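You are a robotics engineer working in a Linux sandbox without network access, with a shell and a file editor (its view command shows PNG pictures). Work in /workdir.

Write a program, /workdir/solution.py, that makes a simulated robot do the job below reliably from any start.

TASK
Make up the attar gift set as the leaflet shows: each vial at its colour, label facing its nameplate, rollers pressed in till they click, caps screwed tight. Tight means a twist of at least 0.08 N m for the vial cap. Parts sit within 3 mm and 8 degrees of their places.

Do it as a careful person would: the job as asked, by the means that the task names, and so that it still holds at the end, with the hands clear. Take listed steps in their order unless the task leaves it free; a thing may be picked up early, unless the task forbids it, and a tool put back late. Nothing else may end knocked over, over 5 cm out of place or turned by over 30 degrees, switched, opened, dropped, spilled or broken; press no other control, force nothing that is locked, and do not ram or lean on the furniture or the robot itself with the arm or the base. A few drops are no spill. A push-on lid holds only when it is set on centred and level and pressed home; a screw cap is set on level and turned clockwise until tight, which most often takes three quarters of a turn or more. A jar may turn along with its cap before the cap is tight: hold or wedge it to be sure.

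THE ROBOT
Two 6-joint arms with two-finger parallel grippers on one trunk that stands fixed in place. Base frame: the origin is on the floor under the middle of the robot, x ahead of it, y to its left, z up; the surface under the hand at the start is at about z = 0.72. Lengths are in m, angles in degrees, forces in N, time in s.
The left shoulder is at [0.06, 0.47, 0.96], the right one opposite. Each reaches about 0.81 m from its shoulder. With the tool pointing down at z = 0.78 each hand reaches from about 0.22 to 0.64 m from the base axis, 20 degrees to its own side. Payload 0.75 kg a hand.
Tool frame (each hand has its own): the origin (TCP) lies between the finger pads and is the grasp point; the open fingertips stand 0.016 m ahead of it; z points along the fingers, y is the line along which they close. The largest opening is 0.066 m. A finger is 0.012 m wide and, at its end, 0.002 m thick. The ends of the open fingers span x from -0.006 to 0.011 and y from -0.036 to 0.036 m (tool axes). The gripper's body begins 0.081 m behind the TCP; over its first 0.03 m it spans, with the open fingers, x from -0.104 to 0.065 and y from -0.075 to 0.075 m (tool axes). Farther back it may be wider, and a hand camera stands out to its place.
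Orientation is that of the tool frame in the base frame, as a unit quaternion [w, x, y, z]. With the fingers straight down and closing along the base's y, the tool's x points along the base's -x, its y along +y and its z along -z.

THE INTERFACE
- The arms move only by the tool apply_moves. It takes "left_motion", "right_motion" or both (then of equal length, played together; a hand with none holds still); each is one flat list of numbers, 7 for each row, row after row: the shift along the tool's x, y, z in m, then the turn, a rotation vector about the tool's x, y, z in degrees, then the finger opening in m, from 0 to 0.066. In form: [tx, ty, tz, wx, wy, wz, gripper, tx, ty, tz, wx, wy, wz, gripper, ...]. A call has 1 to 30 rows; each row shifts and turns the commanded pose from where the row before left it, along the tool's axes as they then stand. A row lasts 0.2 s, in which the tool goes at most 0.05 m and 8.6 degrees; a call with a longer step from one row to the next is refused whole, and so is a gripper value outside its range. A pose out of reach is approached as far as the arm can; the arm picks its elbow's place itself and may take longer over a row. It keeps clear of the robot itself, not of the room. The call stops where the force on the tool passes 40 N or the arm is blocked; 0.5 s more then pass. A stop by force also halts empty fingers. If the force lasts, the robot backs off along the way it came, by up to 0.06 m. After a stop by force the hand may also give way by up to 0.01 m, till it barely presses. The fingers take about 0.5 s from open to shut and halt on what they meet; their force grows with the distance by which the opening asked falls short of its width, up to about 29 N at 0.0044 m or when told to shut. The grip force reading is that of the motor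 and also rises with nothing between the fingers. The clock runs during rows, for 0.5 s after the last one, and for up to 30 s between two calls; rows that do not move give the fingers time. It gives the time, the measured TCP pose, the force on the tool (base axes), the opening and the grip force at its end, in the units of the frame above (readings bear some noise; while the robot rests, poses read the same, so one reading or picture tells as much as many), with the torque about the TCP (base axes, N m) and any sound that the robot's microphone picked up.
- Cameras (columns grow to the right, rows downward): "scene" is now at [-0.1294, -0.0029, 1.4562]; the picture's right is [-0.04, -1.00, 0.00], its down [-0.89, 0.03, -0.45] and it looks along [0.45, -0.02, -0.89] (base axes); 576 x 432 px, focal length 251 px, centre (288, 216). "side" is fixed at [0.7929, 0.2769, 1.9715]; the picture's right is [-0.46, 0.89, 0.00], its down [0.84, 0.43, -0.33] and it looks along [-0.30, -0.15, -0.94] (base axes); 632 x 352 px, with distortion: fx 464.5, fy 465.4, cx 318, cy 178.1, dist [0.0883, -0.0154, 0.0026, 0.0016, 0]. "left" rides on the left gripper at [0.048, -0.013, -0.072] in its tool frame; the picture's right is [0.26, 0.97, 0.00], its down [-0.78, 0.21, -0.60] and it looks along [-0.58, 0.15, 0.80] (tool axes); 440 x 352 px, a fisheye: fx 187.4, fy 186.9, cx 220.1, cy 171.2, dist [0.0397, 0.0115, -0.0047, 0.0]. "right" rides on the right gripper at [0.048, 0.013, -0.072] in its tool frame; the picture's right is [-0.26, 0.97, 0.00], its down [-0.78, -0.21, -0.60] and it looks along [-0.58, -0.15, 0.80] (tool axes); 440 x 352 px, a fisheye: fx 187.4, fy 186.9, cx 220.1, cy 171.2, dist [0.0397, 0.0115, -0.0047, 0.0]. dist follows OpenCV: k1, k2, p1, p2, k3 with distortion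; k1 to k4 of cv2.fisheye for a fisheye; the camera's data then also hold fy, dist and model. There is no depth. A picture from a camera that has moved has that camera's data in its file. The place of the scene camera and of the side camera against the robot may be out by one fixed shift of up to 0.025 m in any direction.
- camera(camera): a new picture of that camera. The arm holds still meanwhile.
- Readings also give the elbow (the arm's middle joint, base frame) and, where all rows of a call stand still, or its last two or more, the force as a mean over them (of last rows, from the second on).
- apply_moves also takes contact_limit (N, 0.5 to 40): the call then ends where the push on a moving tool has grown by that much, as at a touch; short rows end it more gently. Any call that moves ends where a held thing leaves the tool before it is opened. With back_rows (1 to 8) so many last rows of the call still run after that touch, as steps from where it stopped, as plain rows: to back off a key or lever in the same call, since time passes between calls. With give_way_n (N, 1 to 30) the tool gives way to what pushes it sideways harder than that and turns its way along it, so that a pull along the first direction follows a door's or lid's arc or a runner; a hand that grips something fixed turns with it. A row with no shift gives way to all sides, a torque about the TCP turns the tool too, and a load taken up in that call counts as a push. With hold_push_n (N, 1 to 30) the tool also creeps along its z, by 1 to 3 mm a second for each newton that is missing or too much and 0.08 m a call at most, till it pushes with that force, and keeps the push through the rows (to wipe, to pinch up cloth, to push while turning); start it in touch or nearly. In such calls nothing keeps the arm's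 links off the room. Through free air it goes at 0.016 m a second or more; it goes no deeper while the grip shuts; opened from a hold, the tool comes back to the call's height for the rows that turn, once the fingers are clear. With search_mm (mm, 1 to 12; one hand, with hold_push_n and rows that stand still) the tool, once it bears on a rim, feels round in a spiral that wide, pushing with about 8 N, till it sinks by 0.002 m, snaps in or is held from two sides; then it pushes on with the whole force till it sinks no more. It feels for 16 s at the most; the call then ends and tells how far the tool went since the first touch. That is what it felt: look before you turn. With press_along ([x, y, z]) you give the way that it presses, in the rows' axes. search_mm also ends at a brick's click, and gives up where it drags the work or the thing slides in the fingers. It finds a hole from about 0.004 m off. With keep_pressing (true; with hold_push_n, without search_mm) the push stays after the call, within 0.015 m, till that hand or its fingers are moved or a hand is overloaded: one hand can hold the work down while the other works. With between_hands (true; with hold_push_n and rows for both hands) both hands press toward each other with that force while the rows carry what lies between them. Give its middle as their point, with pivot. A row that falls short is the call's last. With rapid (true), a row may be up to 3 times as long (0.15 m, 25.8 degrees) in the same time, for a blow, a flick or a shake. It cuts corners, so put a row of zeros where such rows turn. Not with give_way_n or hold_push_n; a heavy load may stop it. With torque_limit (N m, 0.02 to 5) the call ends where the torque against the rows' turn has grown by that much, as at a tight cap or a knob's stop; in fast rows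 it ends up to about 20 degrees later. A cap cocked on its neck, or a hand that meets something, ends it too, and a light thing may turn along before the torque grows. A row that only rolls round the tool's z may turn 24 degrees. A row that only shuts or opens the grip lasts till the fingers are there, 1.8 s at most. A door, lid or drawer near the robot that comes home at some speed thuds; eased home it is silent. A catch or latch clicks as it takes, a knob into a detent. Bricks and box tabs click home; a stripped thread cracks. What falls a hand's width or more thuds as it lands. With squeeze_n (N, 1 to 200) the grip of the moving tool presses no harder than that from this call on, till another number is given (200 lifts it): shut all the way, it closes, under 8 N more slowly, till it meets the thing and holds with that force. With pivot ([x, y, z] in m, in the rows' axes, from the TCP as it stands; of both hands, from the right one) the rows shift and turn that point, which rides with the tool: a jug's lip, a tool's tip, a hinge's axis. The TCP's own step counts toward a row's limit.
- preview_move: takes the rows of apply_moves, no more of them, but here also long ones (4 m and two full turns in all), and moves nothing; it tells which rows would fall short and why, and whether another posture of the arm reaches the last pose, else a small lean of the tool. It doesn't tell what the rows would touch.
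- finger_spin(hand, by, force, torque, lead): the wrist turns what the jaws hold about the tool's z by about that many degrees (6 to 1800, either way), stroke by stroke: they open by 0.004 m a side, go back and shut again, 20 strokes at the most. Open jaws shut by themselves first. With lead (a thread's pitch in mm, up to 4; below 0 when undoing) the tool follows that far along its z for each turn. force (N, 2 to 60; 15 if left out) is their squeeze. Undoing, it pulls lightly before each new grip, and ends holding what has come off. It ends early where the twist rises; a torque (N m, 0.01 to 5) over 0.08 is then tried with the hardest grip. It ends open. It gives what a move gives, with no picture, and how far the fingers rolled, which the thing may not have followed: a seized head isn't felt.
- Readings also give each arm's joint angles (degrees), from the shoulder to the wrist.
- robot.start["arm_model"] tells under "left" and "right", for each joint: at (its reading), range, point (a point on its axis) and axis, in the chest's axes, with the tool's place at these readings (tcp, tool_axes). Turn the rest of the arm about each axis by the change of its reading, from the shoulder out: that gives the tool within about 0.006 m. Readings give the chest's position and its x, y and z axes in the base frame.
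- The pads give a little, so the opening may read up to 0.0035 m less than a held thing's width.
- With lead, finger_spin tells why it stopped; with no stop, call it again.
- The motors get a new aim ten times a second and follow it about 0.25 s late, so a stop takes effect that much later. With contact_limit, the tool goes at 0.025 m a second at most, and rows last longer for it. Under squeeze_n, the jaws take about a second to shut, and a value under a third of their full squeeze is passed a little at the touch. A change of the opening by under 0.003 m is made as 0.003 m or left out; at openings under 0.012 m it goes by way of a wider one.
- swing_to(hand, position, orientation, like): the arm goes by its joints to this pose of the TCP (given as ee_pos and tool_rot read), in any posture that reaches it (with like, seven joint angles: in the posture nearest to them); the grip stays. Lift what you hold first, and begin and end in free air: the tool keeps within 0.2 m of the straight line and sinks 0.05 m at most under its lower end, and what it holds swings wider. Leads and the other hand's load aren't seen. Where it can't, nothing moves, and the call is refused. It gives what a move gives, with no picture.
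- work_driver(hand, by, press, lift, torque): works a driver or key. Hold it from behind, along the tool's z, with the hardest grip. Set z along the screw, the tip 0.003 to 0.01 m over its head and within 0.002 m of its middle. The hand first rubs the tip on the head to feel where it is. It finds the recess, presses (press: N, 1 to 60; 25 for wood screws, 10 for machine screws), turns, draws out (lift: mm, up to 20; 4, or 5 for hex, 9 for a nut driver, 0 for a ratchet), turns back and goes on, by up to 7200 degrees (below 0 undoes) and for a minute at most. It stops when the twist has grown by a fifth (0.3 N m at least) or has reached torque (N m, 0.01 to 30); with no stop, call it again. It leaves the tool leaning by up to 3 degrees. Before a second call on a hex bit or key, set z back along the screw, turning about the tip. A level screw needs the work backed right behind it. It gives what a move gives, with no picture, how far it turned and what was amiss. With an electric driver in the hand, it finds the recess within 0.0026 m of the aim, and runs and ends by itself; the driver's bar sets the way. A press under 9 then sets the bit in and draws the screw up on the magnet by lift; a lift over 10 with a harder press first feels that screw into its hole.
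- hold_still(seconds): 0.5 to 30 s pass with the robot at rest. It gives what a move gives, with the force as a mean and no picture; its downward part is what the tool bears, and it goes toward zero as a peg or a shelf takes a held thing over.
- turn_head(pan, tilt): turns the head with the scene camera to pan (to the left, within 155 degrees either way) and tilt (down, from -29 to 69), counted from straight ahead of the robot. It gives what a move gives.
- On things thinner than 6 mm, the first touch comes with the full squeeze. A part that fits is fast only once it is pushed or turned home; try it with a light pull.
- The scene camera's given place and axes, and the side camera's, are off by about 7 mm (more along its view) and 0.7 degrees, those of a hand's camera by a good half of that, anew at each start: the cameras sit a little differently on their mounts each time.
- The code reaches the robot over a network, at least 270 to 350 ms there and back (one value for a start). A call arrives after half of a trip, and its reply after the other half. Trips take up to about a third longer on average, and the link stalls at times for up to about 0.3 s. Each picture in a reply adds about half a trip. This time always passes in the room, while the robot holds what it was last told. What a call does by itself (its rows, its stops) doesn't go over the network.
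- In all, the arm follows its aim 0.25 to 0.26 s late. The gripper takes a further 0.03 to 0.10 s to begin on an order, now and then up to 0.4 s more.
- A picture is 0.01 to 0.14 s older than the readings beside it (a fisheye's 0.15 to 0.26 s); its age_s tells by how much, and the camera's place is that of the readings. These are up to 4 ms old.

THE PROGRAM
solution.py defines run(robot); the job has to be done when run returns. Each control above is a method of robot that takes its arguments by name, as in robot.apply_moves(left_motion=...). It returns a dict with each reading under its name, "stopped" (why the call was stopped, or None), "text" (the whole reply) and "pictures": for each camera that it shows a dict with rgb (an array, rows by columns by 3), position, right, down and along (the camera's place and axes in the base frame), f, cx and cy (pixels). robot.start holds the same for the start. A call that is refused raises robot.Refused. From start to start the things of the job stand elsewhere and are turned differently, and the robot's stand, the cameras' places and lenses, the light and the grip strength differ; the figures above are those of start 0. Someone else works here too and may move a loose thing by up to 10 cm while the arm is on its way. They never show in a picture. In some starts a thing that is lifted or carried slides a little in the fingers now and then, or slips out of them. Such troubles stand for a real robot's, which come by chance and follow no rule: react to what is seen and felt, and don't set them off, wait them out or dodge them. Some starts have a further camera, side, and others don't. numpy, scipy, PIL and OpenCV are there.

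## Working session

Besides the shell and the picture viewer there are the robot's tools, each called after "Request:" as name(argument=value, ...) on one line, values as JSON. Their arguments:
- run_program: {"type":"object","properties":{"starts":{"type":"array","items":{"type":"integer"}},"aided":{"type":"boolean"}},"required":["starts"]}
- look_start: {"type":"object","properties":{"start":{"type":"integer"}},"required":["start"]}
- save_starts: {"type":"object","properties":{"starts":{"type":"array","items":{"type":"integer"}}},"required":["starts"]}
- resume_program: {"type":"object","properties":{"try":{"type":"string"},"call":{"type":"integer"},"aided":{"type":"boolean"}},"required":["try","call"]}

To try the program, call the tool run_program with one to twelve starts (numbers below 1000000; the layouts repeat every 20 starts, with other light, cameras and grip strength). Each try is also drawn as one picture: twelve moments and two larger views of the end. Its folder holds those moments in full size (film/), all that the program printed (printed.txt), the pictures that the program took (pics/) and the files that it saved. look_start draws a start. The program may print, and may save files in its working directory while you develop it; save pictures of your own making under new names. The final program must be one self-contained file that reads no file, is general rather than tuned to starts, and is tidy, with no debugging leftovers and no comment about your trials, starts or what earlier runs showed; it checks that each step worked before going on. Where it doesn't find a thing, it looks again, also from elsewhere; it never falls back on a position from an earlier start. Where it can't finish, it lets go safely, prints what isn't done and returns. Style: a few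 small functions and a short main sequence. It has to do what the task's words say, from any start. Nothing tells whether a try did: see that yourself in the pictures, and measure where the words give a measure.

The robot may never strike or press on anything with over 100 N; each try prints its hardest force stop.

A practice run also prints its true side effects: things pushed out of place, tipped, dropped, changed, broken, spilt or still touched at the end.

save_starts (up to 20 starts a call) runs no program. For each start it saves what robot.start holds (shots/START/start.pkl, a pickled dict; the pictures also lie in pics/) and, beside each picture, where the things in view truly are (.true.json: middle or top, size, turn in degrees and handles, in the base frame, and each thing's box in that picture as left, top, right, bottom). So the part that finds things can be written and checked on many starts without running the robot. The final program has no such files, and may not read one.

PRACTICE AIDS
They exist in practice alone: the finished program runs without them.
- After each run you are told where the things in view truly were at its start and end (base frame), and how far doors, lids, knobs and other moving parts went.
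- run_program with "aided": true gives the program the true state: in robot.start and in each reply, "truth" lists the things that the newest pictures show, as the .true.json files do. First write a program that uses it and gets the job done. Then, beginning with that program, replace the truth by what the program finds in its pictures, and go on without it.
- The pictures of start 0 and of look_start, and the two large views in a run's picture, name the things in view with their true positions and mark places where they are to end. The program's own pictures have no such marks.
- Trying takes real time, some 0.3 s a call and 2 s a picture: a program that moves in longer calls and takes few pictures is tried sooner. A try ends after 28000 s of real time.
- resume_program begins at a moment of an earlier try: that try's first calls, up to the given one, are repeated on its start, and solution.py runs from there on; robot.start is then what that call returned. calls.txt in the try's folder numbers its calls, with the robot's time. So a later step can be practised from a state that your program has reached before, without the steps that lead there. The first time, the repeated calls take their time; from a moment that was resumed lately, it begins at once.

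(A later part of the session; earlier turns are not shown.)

```bash
cd /workdir && cat src/f_bench.py src/g_plan.py
```

```text
# ---------------------------------------------------------------- what is where on the table
CELL = 0.002
MAP = np.moveaxis(np.mgrid[0.19:0.72:CELL, -0.46:0.52:CELL, TABLE + 0.01:1:1][..., 0], 0, -1)
RING = lathe((8, 0), (8, 10))[::6]
VIAL_FOOT, NECK_TOP = -0.016, 0.044
EMPTY, SEATED, ROLLER_SET, CLICKED, CAP_SET, TIGHT = range(6)


def table_map(pictures, height, hiding):
    """The colours so high above the table, as most pictures agree on them; black where none shows it."""
    layers, points = [], MAP + (height - 0.01) * UP
    for picture in pictures:
        sight, at, free = points - picture.eye, picture.pixels(points), picture.free.copy()
        for corners in hiding:
            cv2.fillConvexPoly(free, cv2.convexHull(picture.pixels(corners).round().astype(np.int32)), 0)
        distance = np.linalg.norm(sight, axis=2)
        shown = (lookup(free, at) > 0.99) & (distance < 0.45) & (sight[..., 2] < -0.53 * distance)
        layers.append(np.ma.array(lookup(picture.light, at), mask=np.dstack([~shown] * 3)))
    return np.ma.median(np.ma.array(layers), 0).filled(0).astype(np.float32)


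def broad(mask, size):
    """The areas of a mask that are at least so many cells across, small holes aside."""
    closed = cv2.morphologyEx(mask.astype(np.uint8), cv2.MORPH_CLOSE, np.ones((3, 3)))
    return cv2.morphologyEx(closed, cv2.MORPH_OPEN, np.ones((size, size)))


def find_leaflet(colours):
    """The leaflet as an obstacle, from the line of its white foot."""
    white = broad(colours[..., 0] > 1.45, 7) * (MAP[..., 0] > 0.58)
    _, label, stats, _ = cv2.connectedComponentsWithStats(white)
    if len(stats) < 2 or stats[1:, cv2.CC_STAT_WIDTH].max() < 60:
        return leaflet_block(0.66)
    white = label == 1 + stats[1:, cv2.CC_STAT_WIDTH].argmax()
    columns = np.flatnonzero(white.any(0))
    x, y = MAP[white.argmax(0)[columns], columns, :2].T
    slope, foot = theilslopes(x, y, method="joint")[:2]
    return leaflet_block(foot - 0.005, -np.arctan(slope), (y[-1] / MM - 460, y[0] / MM + 460))


def find_front(colours):
    """The x of the table's front edge."""
    rows = np.median(colours[:70, (MAP[0, :, 1] > -0.05) & (MAP[0, :, 1] < 0.35)], 1)
    return MAP[1 + np.argmax(np.diff(cv2.blur(rows[:, 2] / (rows[:, 0] + 0.1), (1, 3))[:, 0])), 0, 0]


def find_clutter(odd):
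    """Broad flat things, such as the rack, as obstacles."""
    blocks = []
    for contour in cv2.findContours(broad(odd, 15), cv2.RETR_EXTERNAL, cv2.CHAIN_APPROX_SIMPLE)[0]:
        centre, size, angle = cv2.minAreaRect(contour[:, 0, ::-1].astype(np.float32))
        half = np.array(size) * CELL / MM / 2 - 1.5
        if half.max() > 35:
            T = level_pose(*(MAP[0, 0, :2] + np.array(centre) * CELL), angle * DEG, TABLE)
            blocks.append(block(T, (-half[0], half[0]), (-half[1], half[1]), (0, 13)))
    return blocks


def likeness(colours, kind):
    """How much each cell of a map looks like the middle of such a part, from 0 to 1."""
    red, green, blue = np.moveaxis(colours + 0.005, -1, 0)
    if kind is ROLLER:
        around = cv2.morphologyEx(np.where(blue < 0.006, 1, blue), cv2.MORPH_OPEN, np.ones((13, 13)))
        return cv2.GaussianBlur(np.clip(blue - np.maximum(around, 0.75), 0, 0.6) / 0.6, (0, 0), 1.5)
    like = {"cap": (blue < 0.17 * red) & (green > 0.25 * red) & (red > 0.35), "khus": green > 1.2 * red,
            "rose": (green < 0.42 * red) & (blue > 0.65 * green) & (red > 0.2),
            "jasmine": (blue < 0.45 * green) & (green > 0.45 * red) & (red > 0.3)}[kind.name].astype(np.float32)
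    return 1.3 * (cv2.GaussianBlur(like, (0, 0), 3) - cv2.blur(like, (31, 31)))


def likely_spots(maps, kind, where):
    """The places where a low and a high map suggest such a part, each with its likeness, the likeliest first."""
    like = (likeness(maps[0], kind) + likeness(maps[kind in VIALS], kind)) / 2 * where
    peaks = (like > 0.3) & (like >= cv2.dilate(like, np.ones((9, 9))))
    return sorted(zip(like[peaks], MAP[peaks]), key=lambda pair: -pair[0])


def best_pictures(pictures, spot, count):
    """The nearest pictures that show a spot from above."""
    shown = [p for p in pictures if p.sample(p.free, spot + RING).min() > 0.99 and unit(spot - p.eye)[2] < -0.5]
    return sorted(shown, key=lambda p: np.linalg.norm(p.eye - spot))[:count]


def apart(a, b):
    return np.linalg.norm((a - b)[:2])


def find_parts(pictures, maps, where, kinds):
    """The parts that the maps suggest and the pictures bear out; of two in one place, the clearly worse is left out."""
    found = []
    for kind in kinds:
        for like, spot in likely_spots(maps, kind, where)[:6]:
            near = best_pictures(pictures, spot, 3)
            found += [(like, part) for part in (fit_anyhow(near, kind, spot)[:1] if near else []) if like + part.score > 0.9]
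    return [Part(part.kind, part.pose, like + part.score) for like, part in found
            if not any(apart(part.middle, other.middle) < 0.016 and other.kind is not ROLLER
                       and other.score > part.score + (-1 if part.kind is ROLLER else 0.12) for _, other in found)]


def part_block(part):
    r, length = part.kind.radius / MM + 1, part.kind.length / MM
    return block(part.pose, (-r, r), (-r, r), (-1, length + 1), 0 if part.kind in VIALS else 4)


class Bench:
    """The arms, and where the stand, the loose parts and the obstacles were last seen."""

    def __init__(self, robot):
        self.arms = [Arm(robot, "left"), Arm(robot, "right")]
        self.stand, self.parts, self.room, self.front = None, [], list(UNEXPLORED), 0.2
        self.stage, self.mistaken = {vial: EMPTY for vial in VIALS}, []

    def use(self, arm):
        """Gets the other arm out of the way."""
        for other in self.arms:
            if other is not arm:
                park(other)
        return arm

    def nearest(self, point):
        return min(self.arms, key=lambda arm: np.linalg.norm(point - SHOULDER[arm.hand]))

    def loose(self, kind):
        parts = [part for part in self.parts if part.kind is kind]
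        if not parts:
            raise Trouble(f"no loose {kind.name} is in sight")
        return max(parts, key=lambda part: part.score)

    def pocket(self, vial, height=0.0):
        return self.stand @ pose((POCKET_X[vial.name] * MM, 0, height))

    def blocks(self, *without):
        """The obstacles on the table, without the given parts or vials in the stand."""
        blocks = self.room + [part_block(part) for part in self.parts if part not in without]
        for vial, stage in self.stage.items():
            if stage != EMPTY and vial not in without:
                blocks += [block(self.pocket(vial), (-13, 13), (-13, 13), (0, 32)),
                           block(self.pocket(vial), (-12, 12), (-12, 12), (20, (45, 59, 72)[stage // 2]), 6)]
        return blocks + ([] if self in without else [block(self.stand, (-88, 88), (-36, 36), (-24, 0))])

    def hiding(self):
        """The seated vials as bodies that hide what is behind them."""
        return [apply(self.pocket(vial), box((-13, 13), (-13, 13), (0, (45, 58, 70)[stage // 2])))
                for vial, stage in self.stage.items() if stage != EMPTY]

    def maps(self, pictures):
        hiding = self.hiding() + [apply(self.stand, box((-89, 89), (-37, 37), (-8, 0)))]
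        return [table_map(pictures, height, hiding) for height in (0.01, 0.033)]

    def survey(self):
        """Looks the whole table over with both hand cameras, from other places after each mistake."""
        pictures, shift = [], rot_z(2.4 * len(self.mistaken)) @ [0.025 * bool(self.mistaken), 0, 0]
        for arm in self.arms:
            self.use(arm)
            for x, y in ((0.32, 0.36), (0.55, 0.36), (0.55, 0.2), (0.55, 0.04), (0.32, 0.04), (0.32, 0.2)):
                target = np.array([x, y if arm.hand == "left" else -0.85 * y, TABLE]) + shift
                pictures.append(look_at(arm, target, (0.25,), UNEXPLORED, lambda sight: -3 * sight[2]))
        self.read_table(pictures)

    def read_table(self, pictures):
        def beside(blocks, margin):
            return clearance(MAP[..., None, :], blocks) > margin

        maps = self.maps(pictures)
        self.front, self.room, self.parts = find_front(maps[0]), [PLATFORM, find_leaflet(maps[0])], []
        table = (MAP[..., 0] > self.front) & beside(self.blocks(), 0.003) & beside(self.room[1:], 0.018)
        self.room += find_clutter(table & ((maps[0].min(2) < 0.6 * maps[0].max(2)) | (maps[0].min(2) > 1.5)))
        needs = [(vial, stage == EMPTY) for vial, stage in self.stage.items()]
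        kinds = [kind for kind, need in needs + [(CAP, True), (ROLLER, min(self.stage.values()) < ROLLER_SET)] if need]
        self.parts = find_parts(pictures, maps, table & beside(self.room, 0.001) & (MAP[..., 1] > -0.41), kinds)
        for part in self.parts:
            part.score -= 0.4 * sum(kind is part.kind and apart(spot, part.middle) < 0.012 for kind, spot in self.mistaken)

    def refit(self, pictures, part):
        """Fits of a part where it was seen and where the pictures suggest it close by, the best first."""
        near = np.linalg.norm((MAP - part.middle)[..., :2], axis=2) < 0.022
        spots = [spot for _, spot in likely_spots(self.maps(pictures), part.kind, near)[:1] if apart(spot, part.middle) > 0.003]
        return sorted((fit for spot in spots + [part.middle] for fit in fit_anyhow(pictures, part.kind, spot)), key=lambda fit: -fit.score)

    def inspect(self, part):
        """Looks at a part from close by until its pose is sure; returns whether its marked side is known too."""
        arm, pictures, wanted, clear = self.use(self.nearest(part.middle)), [], UP, False
        arm.opening = OPEN
        for count in range(1, 7):
            def dislike(sight):
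                again = max([sight @ unit(p.eye - part.middle) for p in pictures], default=0)
                return 8 * max(again - 0.85, 0) - 2 * min(sight @ wanted, 0.65 + 0.3 * wanted[2])

            pictures.append(look_at(arm, part.middle, (0.135, 0.165, 0.2), self.blocks() + [slab(0)], dislike))
            if count < 2:
                continue
            best, *others = self.refit(pictures[-3:], part)
            if best.score < 0.4 and count > 2:
                break
            clear = best.score > max([0.45] + [other.score + 0.1 for other in others if not alike(best, other)])
            marks = [sum(mark_seen(p, part.kind, best.pose @ twin) for p in pictures) for twin in part.kind.twins]
            order = np.argsort(marks)[::-1]
            part.pose, wanted = best.pose @ part.kind.twins[order[0]], UP
            known = len(order) == 1 or marks[order[0]] - marks[order[1]] > 0.8
            if not known:
                sides = [(best.pose @ part.kind.twins[k])[:3, :3] @ part.kind.mark_side for k in order[:2]]
                wanted = min(sides, key=lambda side: max(side @ unit(p.eye - part.middle) for p in pictures) - side[2])
            elif part.kind is ROLLER and max(abs(unit(p.eye - part.middle) @ best.pose[:3, 1]) for p in pictures) < 0.5 and count < 4:
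                wanted = best.pose[:3, 1] * np.sign(best.pose[:3, 1] @ (SHOULDER[arm.hand] - part.middle))
            elif clear:
                break
        if not clear or best.score < 0.45:
            self.mistaken.append((part.kind, part.middle))
            raise Trouble(f"the {part.kind.name} is not where it was seen")
        self.parts = [other for other in self.parts if other is part or apart(other.middle, part.middle) > 0.014]
        return known
# ---------------------------------------------------------------- choosing grasps and places
HOVER = 0.045 * UP


@dataclass(eq=False)
class Grasp:
    """The tool's pose in a thing's frame, the thing's width between the pads and the opening to come with."""
    pose: np.ndarray
    width: float
    opening: float
    dislike: float


def grasps(point, width, depth, pitches, best_pitch=0, arounds=(0,), rolls=(0, 180), dislike=0.0):
    """Grasps that have a point so deep behind the fingertips; all in mm and degrees."""
    return [Grasp(pose(np.array(point) * MM, rot_z(around * DEG) @ rot_y(np.pi - pitch * DEG) @ rot_z(roll * DEG))
                  @ pose((-2.5 * MM, 0, (depth - 16) * MM)), width * MM, (width + room) * MM,
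                  dislike + min(((pitch - best_pitch) / 30) ** 2, 3) + (16 - room) / 2)
            for around in arounds for pitch in pitches for roll in rolls for room in (16, 9)]


GRASPS = {vial: grasps((0, 0, 38), 24, 8, (0, 10, 20, 30, 42, 55, 70, 90), arounds=(0, 90, 180, 270)) for vial in VIALS}
GRASPS[ROLLER] = (grasps((0, 0, 12.5), 14, 3.8, (45, 55, 65, 75, 90, 105, 120), 65)
                  + grasps((0, 0, 10.5), 21, 3.8, (90,), 90, rolls=(90, 270), dislike=5))
GRASPS[CAP] = (grasps((0, 0, 20), 22.4, 7, (0, 30, 45, 60, 75, 90, 105, 120), 45)
               + grasps((0, 0, 15), 30, 8.5, (90,), 90, rolls=(90, 270), dislike=6))
LEANS = (-24, -16, -8, 0, 8, 16, 24)
STAND_GRASPS = ([grasp for x in (-28, 28) for grasp in grasps((x, 0, -4), 30.5, 7, LEANS, arounds=(90,))]
                + [grasp for x in (-56, 0, 56) for y in (-24.3, 24.3)
                   for grasp in grasps((x, y, -4), 23.3, 7, LEANS, dislike=3 + abs(x) / 10)])


def beyond(excess, scale):
    return (np.maximum(excess, 0) / scale) ** 2


def strain(arm, T, opening, blocks):
    """How awkward it is to come down to a tool pose; infinite where it cannot be done."""
    q = reachable(arm.hand, T) if abs(T[2, 1]) < 0.1 and T[2, 2] < -0.2 else None
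    if q is None or reachable(arm.hand, shifted(T, HOVER)) is None:
        return np.inf
    fingers = clearance(apply(T, finger_points(opening)), blocks)
    body = clearance(body_points(arm.hand, q), blocks + [slab(0)])
    if fingers < 0.002 or body < 0.008:
        return np.inf
    return (beyond(60 - q[2] / DEG, 15) + beyond(28 - q[4] / DEG, 10) + (q[3] / DEG / 130) ** 2
            + beyond(abs(q[5]) / DEG - 140, 15) + beyond(0.009 - fingers, 0.004) + beyond(0.025 - body, 0.012))


def stances(kind, T):
    """The poses that are all the same to a round part."""
    return [T] if kind in VIALS else [T @ level_pose(0, 0, turn * DEG) for turn in range(0, 360, 15)]


def easiest(arm, poses, grasp, blocks):
    """The least strain of holding a thing in one of some poses, and that pose."""
    return min(((strain(arm, T @ grasp.pose, grasp.opening, blocks), T) for T in poses), key=lambda pair: pair[0])


def holds(bench, kind, T, blocks):
    """The cost and the thing's pose for each arm and grasp that can hold a part at T."""
    found = {(arm, grasp): easiest(arm, stances(kind, T), grasp, blocks) for arm in bench.arms for grasp in GRASPS[kind]}
    return {way: (cost + way[1].dislike / 2, T) for way, (cost, T) in found.items() if cost < np.inf}


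def free_spots(bench, blocks):
    spots = np.mgrid[0.27:0.46:0.06, -0.3:0.36:0.06, TABLE + 0.01:1:1].reshape(3, -1).T
    return spots[(spots[:, 0] > bench.front + 0.045) & (clearance(spots[:, None], blocks) > 0.04)]


def resting_poses(kind, spot, fallen):
    """The poses in which a part may be put down at a spot."""
    rests = [kind.rests["lying"] @ twin for twin in (kind.twins if kind in VIALS and fallen else [pose()] * (kind not in VIALS))]
    rests += [kind.rests["upright"]] * (kind is not ROLLER)
    return [level_pose(*spot[:2], yaw * DEG, TABLE) @ rest for rest in rests for yaw in range(0, 360, 30)]


@dataclass
class Carry:
    cost: float
    arm: Arm = None
    grasp: Grasp = None
    start: np.ndarray = None
    end: np.ndarray = None
    final: bool = False


def cheapest(ways, T, blocks, limit):
    """Of the given holds, the one that costs least if it has to hold the part at T as well."""
    best = limit, None
    for (arm, grasp), (cost, _) in sorted(ways.items(), key=lambda item: item[1][0]):
        if cost < best[0]:
            cost += grasp.dislike / 2 + strain(arm, T @ grasp.pose, grasp.opening, blocks)
            best = (cost, (arm, grasp)) if cost < best[0] else best
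    return best


def plan_carry(bench, part, goal, goal_blocks, known):
    """The next carry of a part: to its goal if that is easy and its marked side known, else to a place for a new grasp."""
    blocks, best = bench.blocks(part), Carry(100)
    places = {way: hold for way, hold in holds(bench, part.kind, goal, goal_blocks).items()
              if part.kind in VIALS or way[1].pose[2, 0] > -0.01}
    for around, skew in itertools.product((blocks, bench.room[:2]), np.array([0, 18, -18, 32, -32]) * DEG):
        picks = holds(bench, part.kind, turned(part.pose, part.middle, skew * UP), around)
        if picks:
            break
    for way in picks:
        if known and not skew and way in places and picks[way][0] + places[way][0] < best.cost:
            best = Carry(picks[way][0] + places[way][0], *way, picks[way][1], places[way][1], True)
    for spot in free_spots(bench, blocks):
        detour = 3 + 2 * np.linalg.norm(spot - goal[:3, 3]) + 2 * np.linalg.norm(spot - part.middle)
        for T in resting_poses(part.kind, spot, part.pose[2, 2] < 0.5):
            first, way = cheapest(picks, T, blocks, best.cost - detour)
            second, onward = cheapest(places, T, blocks, best.cost - detour - first)
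            if way and onward:
                best = Carry(detour + first + second, *way, picks[way][1], T)
    if best.arm is None:
        raise Trouble(f"the {part.kind.name} cannot be brought to its place")
    return best


def stand_dislike(bench, T, blocks):
    """How badly a pose of the stand suits both arms' work at its pockets."""
    pockets = apply(T, [(x * MM, 0, 0) for x in POCKET_X.values()])
    left, right = (np.linalg.norm((pockets - SHOULDER[hand])[:, :2], axis=1) for hand in ("left", "right"))
    reach = beyond(np.minimum(left, right).max() - 0.545, 0.012) + beyond(right - 0.57, 0.04).sum() + beyond(left - 0.6, 0.06).sum()
    points = apply(T, STAND_POINTS)
    return reach + beyond(0.03 - clearance(points, blocks), 0.01) + beyond(bench.front + 0.025 - points[:, 0].min(), 0.008)


def plan_stand(bench):
    """A carry that brings the stand where the arms can work on it, or None if it is best left where it is."""
    blocks, now = bench.blocks(bench), bench.stand
    picks = {(arm, grasp): grasp.dislike + strain(arm, now @ grasp.pose, grasp.opening, blocks)
             for arm in bench.arms for grasp in STAND_GRASPS}
    picks = sorted([(cost, way) for way, cost in picks.items() if cost < np.inf], key=lambda pick: pick[0])
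    goals = [level_pose(x, y, heading(now[:, 0]) + turn * DEG, STAND_TOP) for x in np.arange(0.28, 0.47, 0.015)
             for y in np.arange(-0.15, 0.16, 0.015) for turn in range(-90, 91, 15)]
    goals = [(stand_dislike(bench, T, blocks) + np.linalg.norm(to_vector(inverse(now) @ T) * [8, 8, 0, 0, 0, 1]), T)
             for T in goals if clearance(apply(T, STAND_POINTS), blocks) > 0.008]
    best = Carry(stand_dislike(bench, now, blocks) - 2)
    for dislike, T in sorted(goals, key=lambda goal: goal[0])[:400]:
        for cost, (arm, grasp) in picks:
            if dislike + cost < best.cost:
                total = dislike + cost + strain(arm, T @ grasp.pose, grasp.opening, blocks)
                best = Carry(total, arm, grasp, now, T, True) if total < best.cost else best
    return best if best.arm else None
```

```bash
cd /workdir && cat src/h_hands.py src/i_steps.py
```

```text
# ---------------------------------------------------------------- taking, carrying and setting down
PADS = np.array([0.0025, 0, 0.01])
SQUEEZE = 25


def move(arm, T, stride=0.012, touching=False):
    if not arm.line(T, stride, touching):
        raise Trouble("the hand was stopped or lost what it held")


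def come_above(bench, arm, T):
    travel(bench.use(arm), shifted(T, HOVER), bench.blocks() + [slab(0)])


def lower(arm, T):
    """Comes down to a pose where it may touch something, lining up just above it."""
    move(arm, shifted(T, 0.004 * UP))
    arm.settle(shifted(T, 0.004 * UP), PADS, level=0.8 * MM, height=0.8 * MM, tries=8)
    move(arm, T, touching=True)


def take(arm, part, T, grasp):
    """Takes a part whose pose is T from the hand's place above it, and lifts it."""
    lower(arm, T @ grasp.pose)
    arm.grip(0, SQUEEZE)
    if abs(arm.gap - grasp.width) > 0.004:
        let_go(arm)
        raise Trouble(f"the fingers missed the {part.kind.name}")
    along_pads = to_vector(inverse(arm.tool @ pose(PADS)) @ T @ grasp.pose @ pose(PADS)) * [1, 0, 1, 0, 1, 0]
    arm.part, arm.held = part, pose(PADS) @ from_vector(along_pads) @ inverse(grasp.pose @ pose(PADS))
    move(arm, shifted(arm.tool, 0.8 * HOVER))


def let_go(arm):
    """Eases the grip, so that a part can settle between the fingers, then opens and rises."""
    width = arm.gap
    for room in (0.004, 0.013):
        arm.grip(min(width + room, OPEN))
    arm.part = None
    arm.line(shifted(arm.tool, HOVER))


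def set_down(bench, arm, T, blocks):
    tool = T @ inverse(arm.held)
    travel(arm, shifted(tool, 0.8 * HOVER), blocks + [slab(0)])
    lower(arm, shifted(tool, -0.5 * MM * UP))
    let_go(arm)


def find_in_hand(arm, picture, pieces, rise, tilt):
    """Renews the pose of the upright held part from the hand's picture; it may be off by so many mm and degrees.

    Where its height is not well known, it may also have slid down in the fingers.
    """
    frame = pose(apply(arm.tool, PADS), rot_z(heading(arm.tool[:, 1]) - np.pi / 2))
    within = inverse(frame) @ arm.tool @ arm.held
    pieces = [(apply(within, corners), step, solid) for corners, step, solid in pieces]
    fits = [fit_outline([picture], pieces, shifted(frame, -slide * MM * UP), (1.5, 0.3, rise, 0.5, tilt, 0.7), (5, 3, 2, 2))
            for slide in ((0, 2, 4, 6, 8) if rise > 0.5 else (0,))]
    fit = max(fits, key=lambda fit: fit.score - 0.015 * abs(fit.pose[2, 3] - frame[2, 3]) / MM)
    if fit.score < 0.4:
        raise Trouble(f"the {arm.part.kind.name} has shifted in the fingers")
    arm.held = inverse(arm.tool) @ fit.pose @ within


def pick_up(bench, part, carry):
    """Looks once more from above the part, and takes it."""
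    arm, grasp = carry.arm, carry.grasp
    arm.opening = grasp.opening
    come_above(bench, arm, carry.start @ grasp.pose)
    base = pose((*part.middle[:2], TABLE))
    again = fit_resting([arm.look()], part.kind, inverse(base) @ part.pose, base, 4)
    if again.score < 0.25:
        raise Trouble(f"the {part.kind.name} has been moved")
    bench.parts.remove(part)
    take(arm, part, again.pose @ inverse(part.pose) @ carry.start, grasp)


def fetch(bench, kind, vial, height):
    """Takes a loose part so that it can go to a height over the vial's pocket, setting it down on the way if need be.

    Returns the arm and the part's pose at that goal, turned to suit the grasp.
    """
    part = bench.loose(kind)
    for _ in range(4):
        known = bench.inspect(part)
        carry = plan_carry(bench, part, bench.pocket(vial, height), bench.blocks(part, vial), known)
        pick_up(bench, part, carry)
        if carry.final:
            return carry.arm, carry.end
        set_down(bench, carry.arm, carry.end, bench.blocks())
        part.pose = carry.end
        bench.parts.append(part)
    raise Trouble(f"the {kind.name} could not be grasped the right way")


def tilt_in(arm, rim, corner):
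    """Brings the held vial into its pocket corner first; returns whether it got in.

    rim is the vial's pose with its bottom level with the opening. The corner is dipped in, slid against
    the pocket's corner and led down along it; then the vial comes upright.
    """
    pivot, tip = apply(rim, corner), apply(arm.held, corner)
    out = unit(pivot - rim[:3, 3])
    tilted = turned(rim, pivot, np.cross(UP, out) * 12 * DEG) @ inverse(arm.held)

    def depth():
        return pivot[2] - apply(arm.tool, tip)[2]

    def go(T, aside, down):
        there = apply(arm.tool, tip) + aside * out - down * UP
        move(arm, shifted(T, there - apply(T, tip)), 0.004, touching=True)

    start = shifted(tilted, 0.004 * UP - 0.003 * out)
    move(arm, start)
    arm.settle(start, tip, level=0.6 * MM, tries=10)
    go(tilted, 0, 0.0045 - depth())
    for _ in range(2):
        go(tilted, 0.007, 0.001)
        go(tilted, 0, 0.011 - depth())
        if depth() > 0.0077:
            go(rim @ inverse(arm.held), 0, 0.0175 - depth())
            break
    return depth() > 0.012


def dip_in(arm, rim):
    """Lowers the held roller's stem straight into the neck; returns how deep it got.

    The way down is rehearsed above the rim until the arm repeats it without a miss.
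    """
    tip, T = arm.held[:3, 3], shifted(rim, 0.004 * UP) @ inverse(arm.held)
    out = unit((rim[:3, 3] - SHOULDER[arm.hand]) * [1, 1, 0])
    aside = 0.004 * (out + np.cross(UP, out))
    move(arm, shifted(T, 0.006 * UP))
    for _ in range(6):
        if not arm.glide(0.036 * UP + aside + arm.miss(T, tip)[:3], -aside - 0.01 * UP, -0.026 * UP):
            raise Trouble("the hand was stopped or lost what it held")
        if np.hypot(*arm.miss(T, tip)[:2]) < 0.35 * MM and abs(arm.miss(T, tip)[2]) < 0.002:
            break
    arm.glide((arm.miss(T, tip)[2] - 0.0095) * UP)
    return rim[2, 3] - apply(arm.tool, tip)[2]


def slip_over(arm, rim):
    """Lowers the held cap over the roller, whose ball guides it; returns whether it got down."""
    for height in (0.0155, 0.009, 0.004, -0.001):
        T = shifted(rim, height * UP) @ inverse(arm.held)
        move(arm, T, 0.006, touching=height < 0.015)
        if height > 0.015:
            arm.settle(T, arm.held[:3, 3], level=0.5 * MM, tries=10)
    return (arm.tool @ arm.held)[2, 3] - rim[2, 3] < 0.004
# ---------------------------------------------------------------- the steps of the job
STROKE, TWIST, BEARING, PITCH = 150 * DEG, 0.09, 7, 0.002
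ROLLER_LOOSE, ROLLER_HOME, CAP_LOOSE = NECK_TOP - 0.007, NECK_TOP - 0.008, NECK_TOP - 0.007
OFFSETS = ((0, 0), (0, 0), (1.2, 0), (-1.2, 0), (0, 1.2), (0, -1.2), (2.2, 0), (-2.2, 0))


def fit_stand(bench, arm, picture, least=0.5):
    """Renews the stand's pose from a near picture; it may have been pushed by a centimetre."""
    hiding = bench.hiding() + ([apply(arm.tool @ arm.held, 1.15 * arm.part.kind.hull)] if arm.part else [])
    for steps in ((0, -5, 5), (0, -5, 5, -10, 10, -15, 15)):
        fits = [fit_outline([picture], STAND, bench.stand @ level_pose(x * MM, y * MM, 0), (4, 4, 0.5, 0.3, 0.3, 3),
                            (5, 3, 2, 2), hiding) for x in steps for y in steps]
        fit = max(fits, key=lambda fit: fit.count + 8 * (fit is fits[0]))
        if fit.score > 0.65:
            break
    if fit.score < least or fit.count < 30:
        raise Trouble("the stand is not where it was seen")
    bench.stand = level_pose(*fit.pose[:2, 3], heading(fit.pose[:, 0]), STAND_TOP)


def look_at_stand(bench, arm):
    picture = look_at(bench.use(arm), bench.stand[:3, 3], (0.17, 0.2, 0.24), bench.blocks() + [slab(0)], lambda sight: -2 * sight[2])
    fit_stand(bench, arm, picture)


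def place_stand(bench):
    """Brings the stand to where the hands reach straight down to its pockets."""
    carry = plan_stand(bench)
    if carry:
        arm, grasp = carry.arm, carry.grasp
        look_at_stand(bench, arm)
        arm.opening = min(grasp.opening, grasp.width + 0.013)
        come_above(bench, arm, bench.stand @ grasp.pose)
        fit_stand(bench, arm, arm.look())
        take(arm, Part(STAND_KIND, bench.stand), bench.stand, grasp)
        bench.stand = carry.end
        set_down(bench, arm, carry.end, bench.blocks(bench))
        look_at_stand(bench, arm)


def seat_vial(bench, vial):
    arm, _ = fetch(bench, vial, vial, -0.003)
    for _ in range(6):
        travel(arm, bench.pocket(vial, 0.024) @ inverse(arm.held), bench.blocks() + [slab(0)])
        picture = arm.look()
        find_in_hand(arm, picture, vial.pieces + [(ring + 0.06 * UP, step, False) for ring, step, _ in NECK], 1.5, 3)
        fit_stand(bench, arm, picture, 0.4)
        corner = np.sign(apply(inverse(bench.pocket(vial)), SHOULDER[arm.hand])) * [0.012, 0.012, 0]
        if tilt_in(arm, bench.pocket(vial), corner):
            return let_go(arm)
        move(arm, shifted(arm.tool, 0.025 * UP))
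    raise Trouble(f"the {vial.name} vial does not go into its pocket")


def find_on_axis(picture, pieces, T, spread):
    """Finds an upright round thing at T's height, within some mm of T; returns its pose and the fit's score."""
    starts = [shifted(T, np.array([x, y, 0]) * spread * MM) for x in (0, -1, 1) for y in (0, -1, 1)]
    fits = [fit_outline([picture], pieces, start, (spread, spread, 0.2, 0.1, 0.1, 0.1), (4, 3, 2, 2)) for start in starts]
    fit = max(fits, key=lambda fit: fit.score - 0.03 * np.linalg.norm((fit.pose - T)[:2, 3]) / MM)
    return shifted(T, (fit.pose - T)[:3, 3] * [1, 1, 0]), fit.score


def sight_neck(bench, arm, vial, goal, rise, offset):
    """Stops short of the neck with the held part, finds both in one picture and comes above the neck.

    Returns the part's pose on the rim, with an offset in mm ahead and to the left of the hand.
    """
    kind, tool = arm.part.kind, goal @ inverse(arm.held)
    ahead = unit((tool[:3, 2] + 0.1 * tool[:3, 0]) * [1, 1, 0])
    travel(arm, shifted(tool, 0.028 * UP - (3 * kind.radius + 0.024) * ahead), bench.blocks() + [slab(0)])
    picture = arm.look()
    top, pieces, height = (ROLLER_TOP, NECK, NECK_TOP) if kind is ROLLER else (CAP_TOP, ROLLER_TOP, ROLLER_HOME)
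    find_in_hand(arm, picture, top, rise, 1.2)
    fit_stand(bench, arm, picture, 0.4)
    neck, score = find_on_axis(picture, pieces, bench.pocket(vial, height), 1.5)
    if score < 0.5:
        raise Trouble(f"the {vial.name} vial's neck is not where it should be")
    place = neck[:3, 3] + (offset[0] * ahead + offset[1] * np.cross(UP, ahead)) * MM
    rim = pose((*place[:2], STAND_TOP + NECK_TOP), goal[:3, :3])
    move(arm, shifted(rim, 0.022 * UP) @ inverse(arm.held))
    return rim


def set_roller(bench, vial):
    arm, goal = fetch(bench, ROLLER, vial, NECK_TOP - 0.004)
    bench.arms[0].sounds = bench.arms[1].sounds = ""
    for count, offset in enumerate(OFFSETS):
        depth = dip_in(arm, sight_neck(bench, arm, vial, goal, 0.3 if count else 1.0, offset))
        if depth > 0.003:
            return let_go(arm)
        arm.held = inverse(arm.tool) @ shifted(arm.tool @ arm.held, min(depth - 0.0005, 0.001) * UP)
        move(arm, shifted(arm.tool, 0.025 * UP))
    raise Trouble(f"the roller does not find the {vial.name} vial's neck")


def set_cap(bench, vial):
    arm, goal = fetch(bench, CAP, vial, NECK_TOP - 0.004)
    for offset in OFFSETS[:5]:
        if slip_over(arm, sight_neck(bench, arm, vial, goal, 1.5, offset)):
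            return let_go(arm)
        move(arm, shifted(arm.tool, 0.025 * UP))
    raise Trouble(f"the cap does not go over the {vial.name} vial's roller")


def come_upright(bench, vial, height, opening, rolls):
    """Brings the better arm straight above the vial; returns it and its pose with the fingertips so high over the rim."""
    above, options = leaning(bench.pocket(vial, NECK_TOP + height + 0.016)[:3, 3], 0, 0), []
    for arm, roll in itertools.product(bench.arms, rolls):
        q = solve_joints(arm.hand, above)
        if q is not None:
            T = forward(arm.hand, np.r_[q[:5], roll * DEG])
            options.append((strain(arm, T, opening, bench.blocks(vial)), arm, T))
    cost, arm, T = min(options, key=lambda option: option[0], default=(np.inf, None, None))
    if cost == np.inf:
        raise Trouble(f"the {vial.name} vial is out of reach")
    arm.opening = opening
    come_above(bench, arm, T)
    return arm, T


def over(T, thing, x=0.0):
    """The tool pose T shifted on its level, so that an upright thing lies at that x of the tool."""
    return shifted(T, (thing[:3, 3] - apply(T, (x, 0, 0))) * [1, 1, 0])


def right_up(bench, vial):
    """Stands up what leans on the neck, by nearly closing the fingers round it from several sides."""
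    for roll in (-45, 45, -45):
        arm, T = come_upright(bench, vial, 0.003, 0.05, [roll])
        lower(arm, over(T, bench.pocket(vial), PADS[0]))
        for opening in (0.024, 0.017, 0.05):
            arm.grip(opening, 5)
        move(arm, shifted(T, HOVER))


def press_roller(bench, vial):
    """Presses on the roller's ball with nearly shut fingertips until it clicks."""
    def clicked():
        return any("snap" in arm.sounds for arm in bench.arms)

    for _ in range(3):
        arm, T = come_upright(bench, vial, 0.0135, 0.004, (0, -45, 45, -90, 90))
        picture = arm.look()
        fit_stand(bench, arm, picture, 0.3)
        roller, score = find_on_axis(picture, ROLLER_TOP, bench.pocket(vial, ROLLER_LOOSE), 1.5)
        ball = np.median(picture.sample(picture.light, apply(roller, lathe((1, 17), (2.5, 17)))), 0)
        if score > 0.55 and ball.min() > 0.5 * ball.max():
            lower(arm, over(T, roller, PADS[0]))
            for _ in range(10):
                if clicked() or not arm.push(5) or arm.reply[arm.hand + "_contact_force"][2] > 35:
                    break
            arm.line(shifted(T, HOVER))
            if clicked():
                return
        elif score > 0.55:
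            break
        right_up(bench, vial)
    bench.stage[vial] = SEATED
    raise Trouble(f"no roller clicks into the {vial.name} vial")


def turn_cap(bench, arm, vial):
    """One clockwise stroke, bearing down so that the stand does not turn along; returns how far the cap went."""
    arm.grip(0)
    if abs(arm.gap - 2 * CAP.radius) > 0.003:
        let_go(arm)
        bench.stage[vial] = CLICKED
        raise Trouble(f"no cap stands on the {vial.name} vial")
    move(arm, shifted(arm.tool, -0.002 * UP), touching=True)
    arm.push(BEARING)
    angle = arm.twist(STROKE, TWIST)
    arm.relax()
    arm.grip(0.036)
    return angle


def screw_cap(bench, vial):
    """Screws the cap down until the twist stops two strokes in a row at the same place."""
    arm, T = come_upright(bench, vial, 0.004, 0.036, [-STROKE / 2 / DEG])
    strokes = []
    for _ in range(12):
        picture, sunk = arm.look(), min(sum(strokes) / (2 * np.pi) * PITCH, 0.005)
        fit_stand(bench, arm, picture, 0.25)
        cap, score = find_on_axis(picture, CAP_TOP, bench.pocket(vial, CAP_LOOSE - sunk), 1.5)
        T = over(T, cap if score > 0.55 else bench.pocket(vial), 0.7 * MM)
        move(arm, T)
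        arm.settle(T, PADS, level=0.7 * MM, tries=6)
        strokes.append(turn_cap(bench, arm, vial))
        if len(strokes) > 1 and strokes[-2] < STROKE - 4 * DEG and strokes[-1] < 45 * DEG:
            return move(arm, shifted(arm.tool, HOVER))
        move(arm, T)
    raise Trouble(f"the {vial.name} vial's cap does not get tight")


def free_hands(bench):
    """Lifts the hands and puts what they still hold on the table."""
    for arm in bench.arms:
        if not arm.part and arm.opening < arm.gap - 0.002:
            arm.relax()
            let_go(arm)
        if arm.tool[2, 3] < TABLE + 0.11:
            arm.line(shifted(arm.tool, 0.03 * UP))
        if arm.part and arm.gap > 0.006:
            ways = {(arm, Grasp(inverse(arm.held), arm.gap, arm.gap + 0.013, 0)): (0, None)}
            places = [(cheapest(ways, T, bench.blocks(), 100)[0] + 5 * np.linalg.norm(spot - arm.tool[:3, 3]), T)
                      for spot in free_spots(bench, bench.blocks()) for T in resting_poses(arm.part.kind, spot, False)]
            set_down(bench, arm, min(places, key=lambda place: place[0])[1], bench.blocks())
        arm.part = None


def look_around(bench):
    for arm in bench.arms:
        arm.opening = OPEN
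    bench.stand = find_stand(bench.use(bench.arms[0]))
    look_at_stand(bench, bench.arms[0])
    bench.survey()


def next_step(bench):
    """Does what comes next: the vials first, then the rollers, then the caps."""
    vial = min(VIALS, key=lambda vial: (bench.stage[vial] + 1) // 2)
    if not any(bench.stage.values()):
        place_stand(bench)
    (seat_vial, set_roller, press_roller, set_cap, screw_cap)[bench.stage[vial]](bench, vial)
    bench.stage[vial] += 1
```

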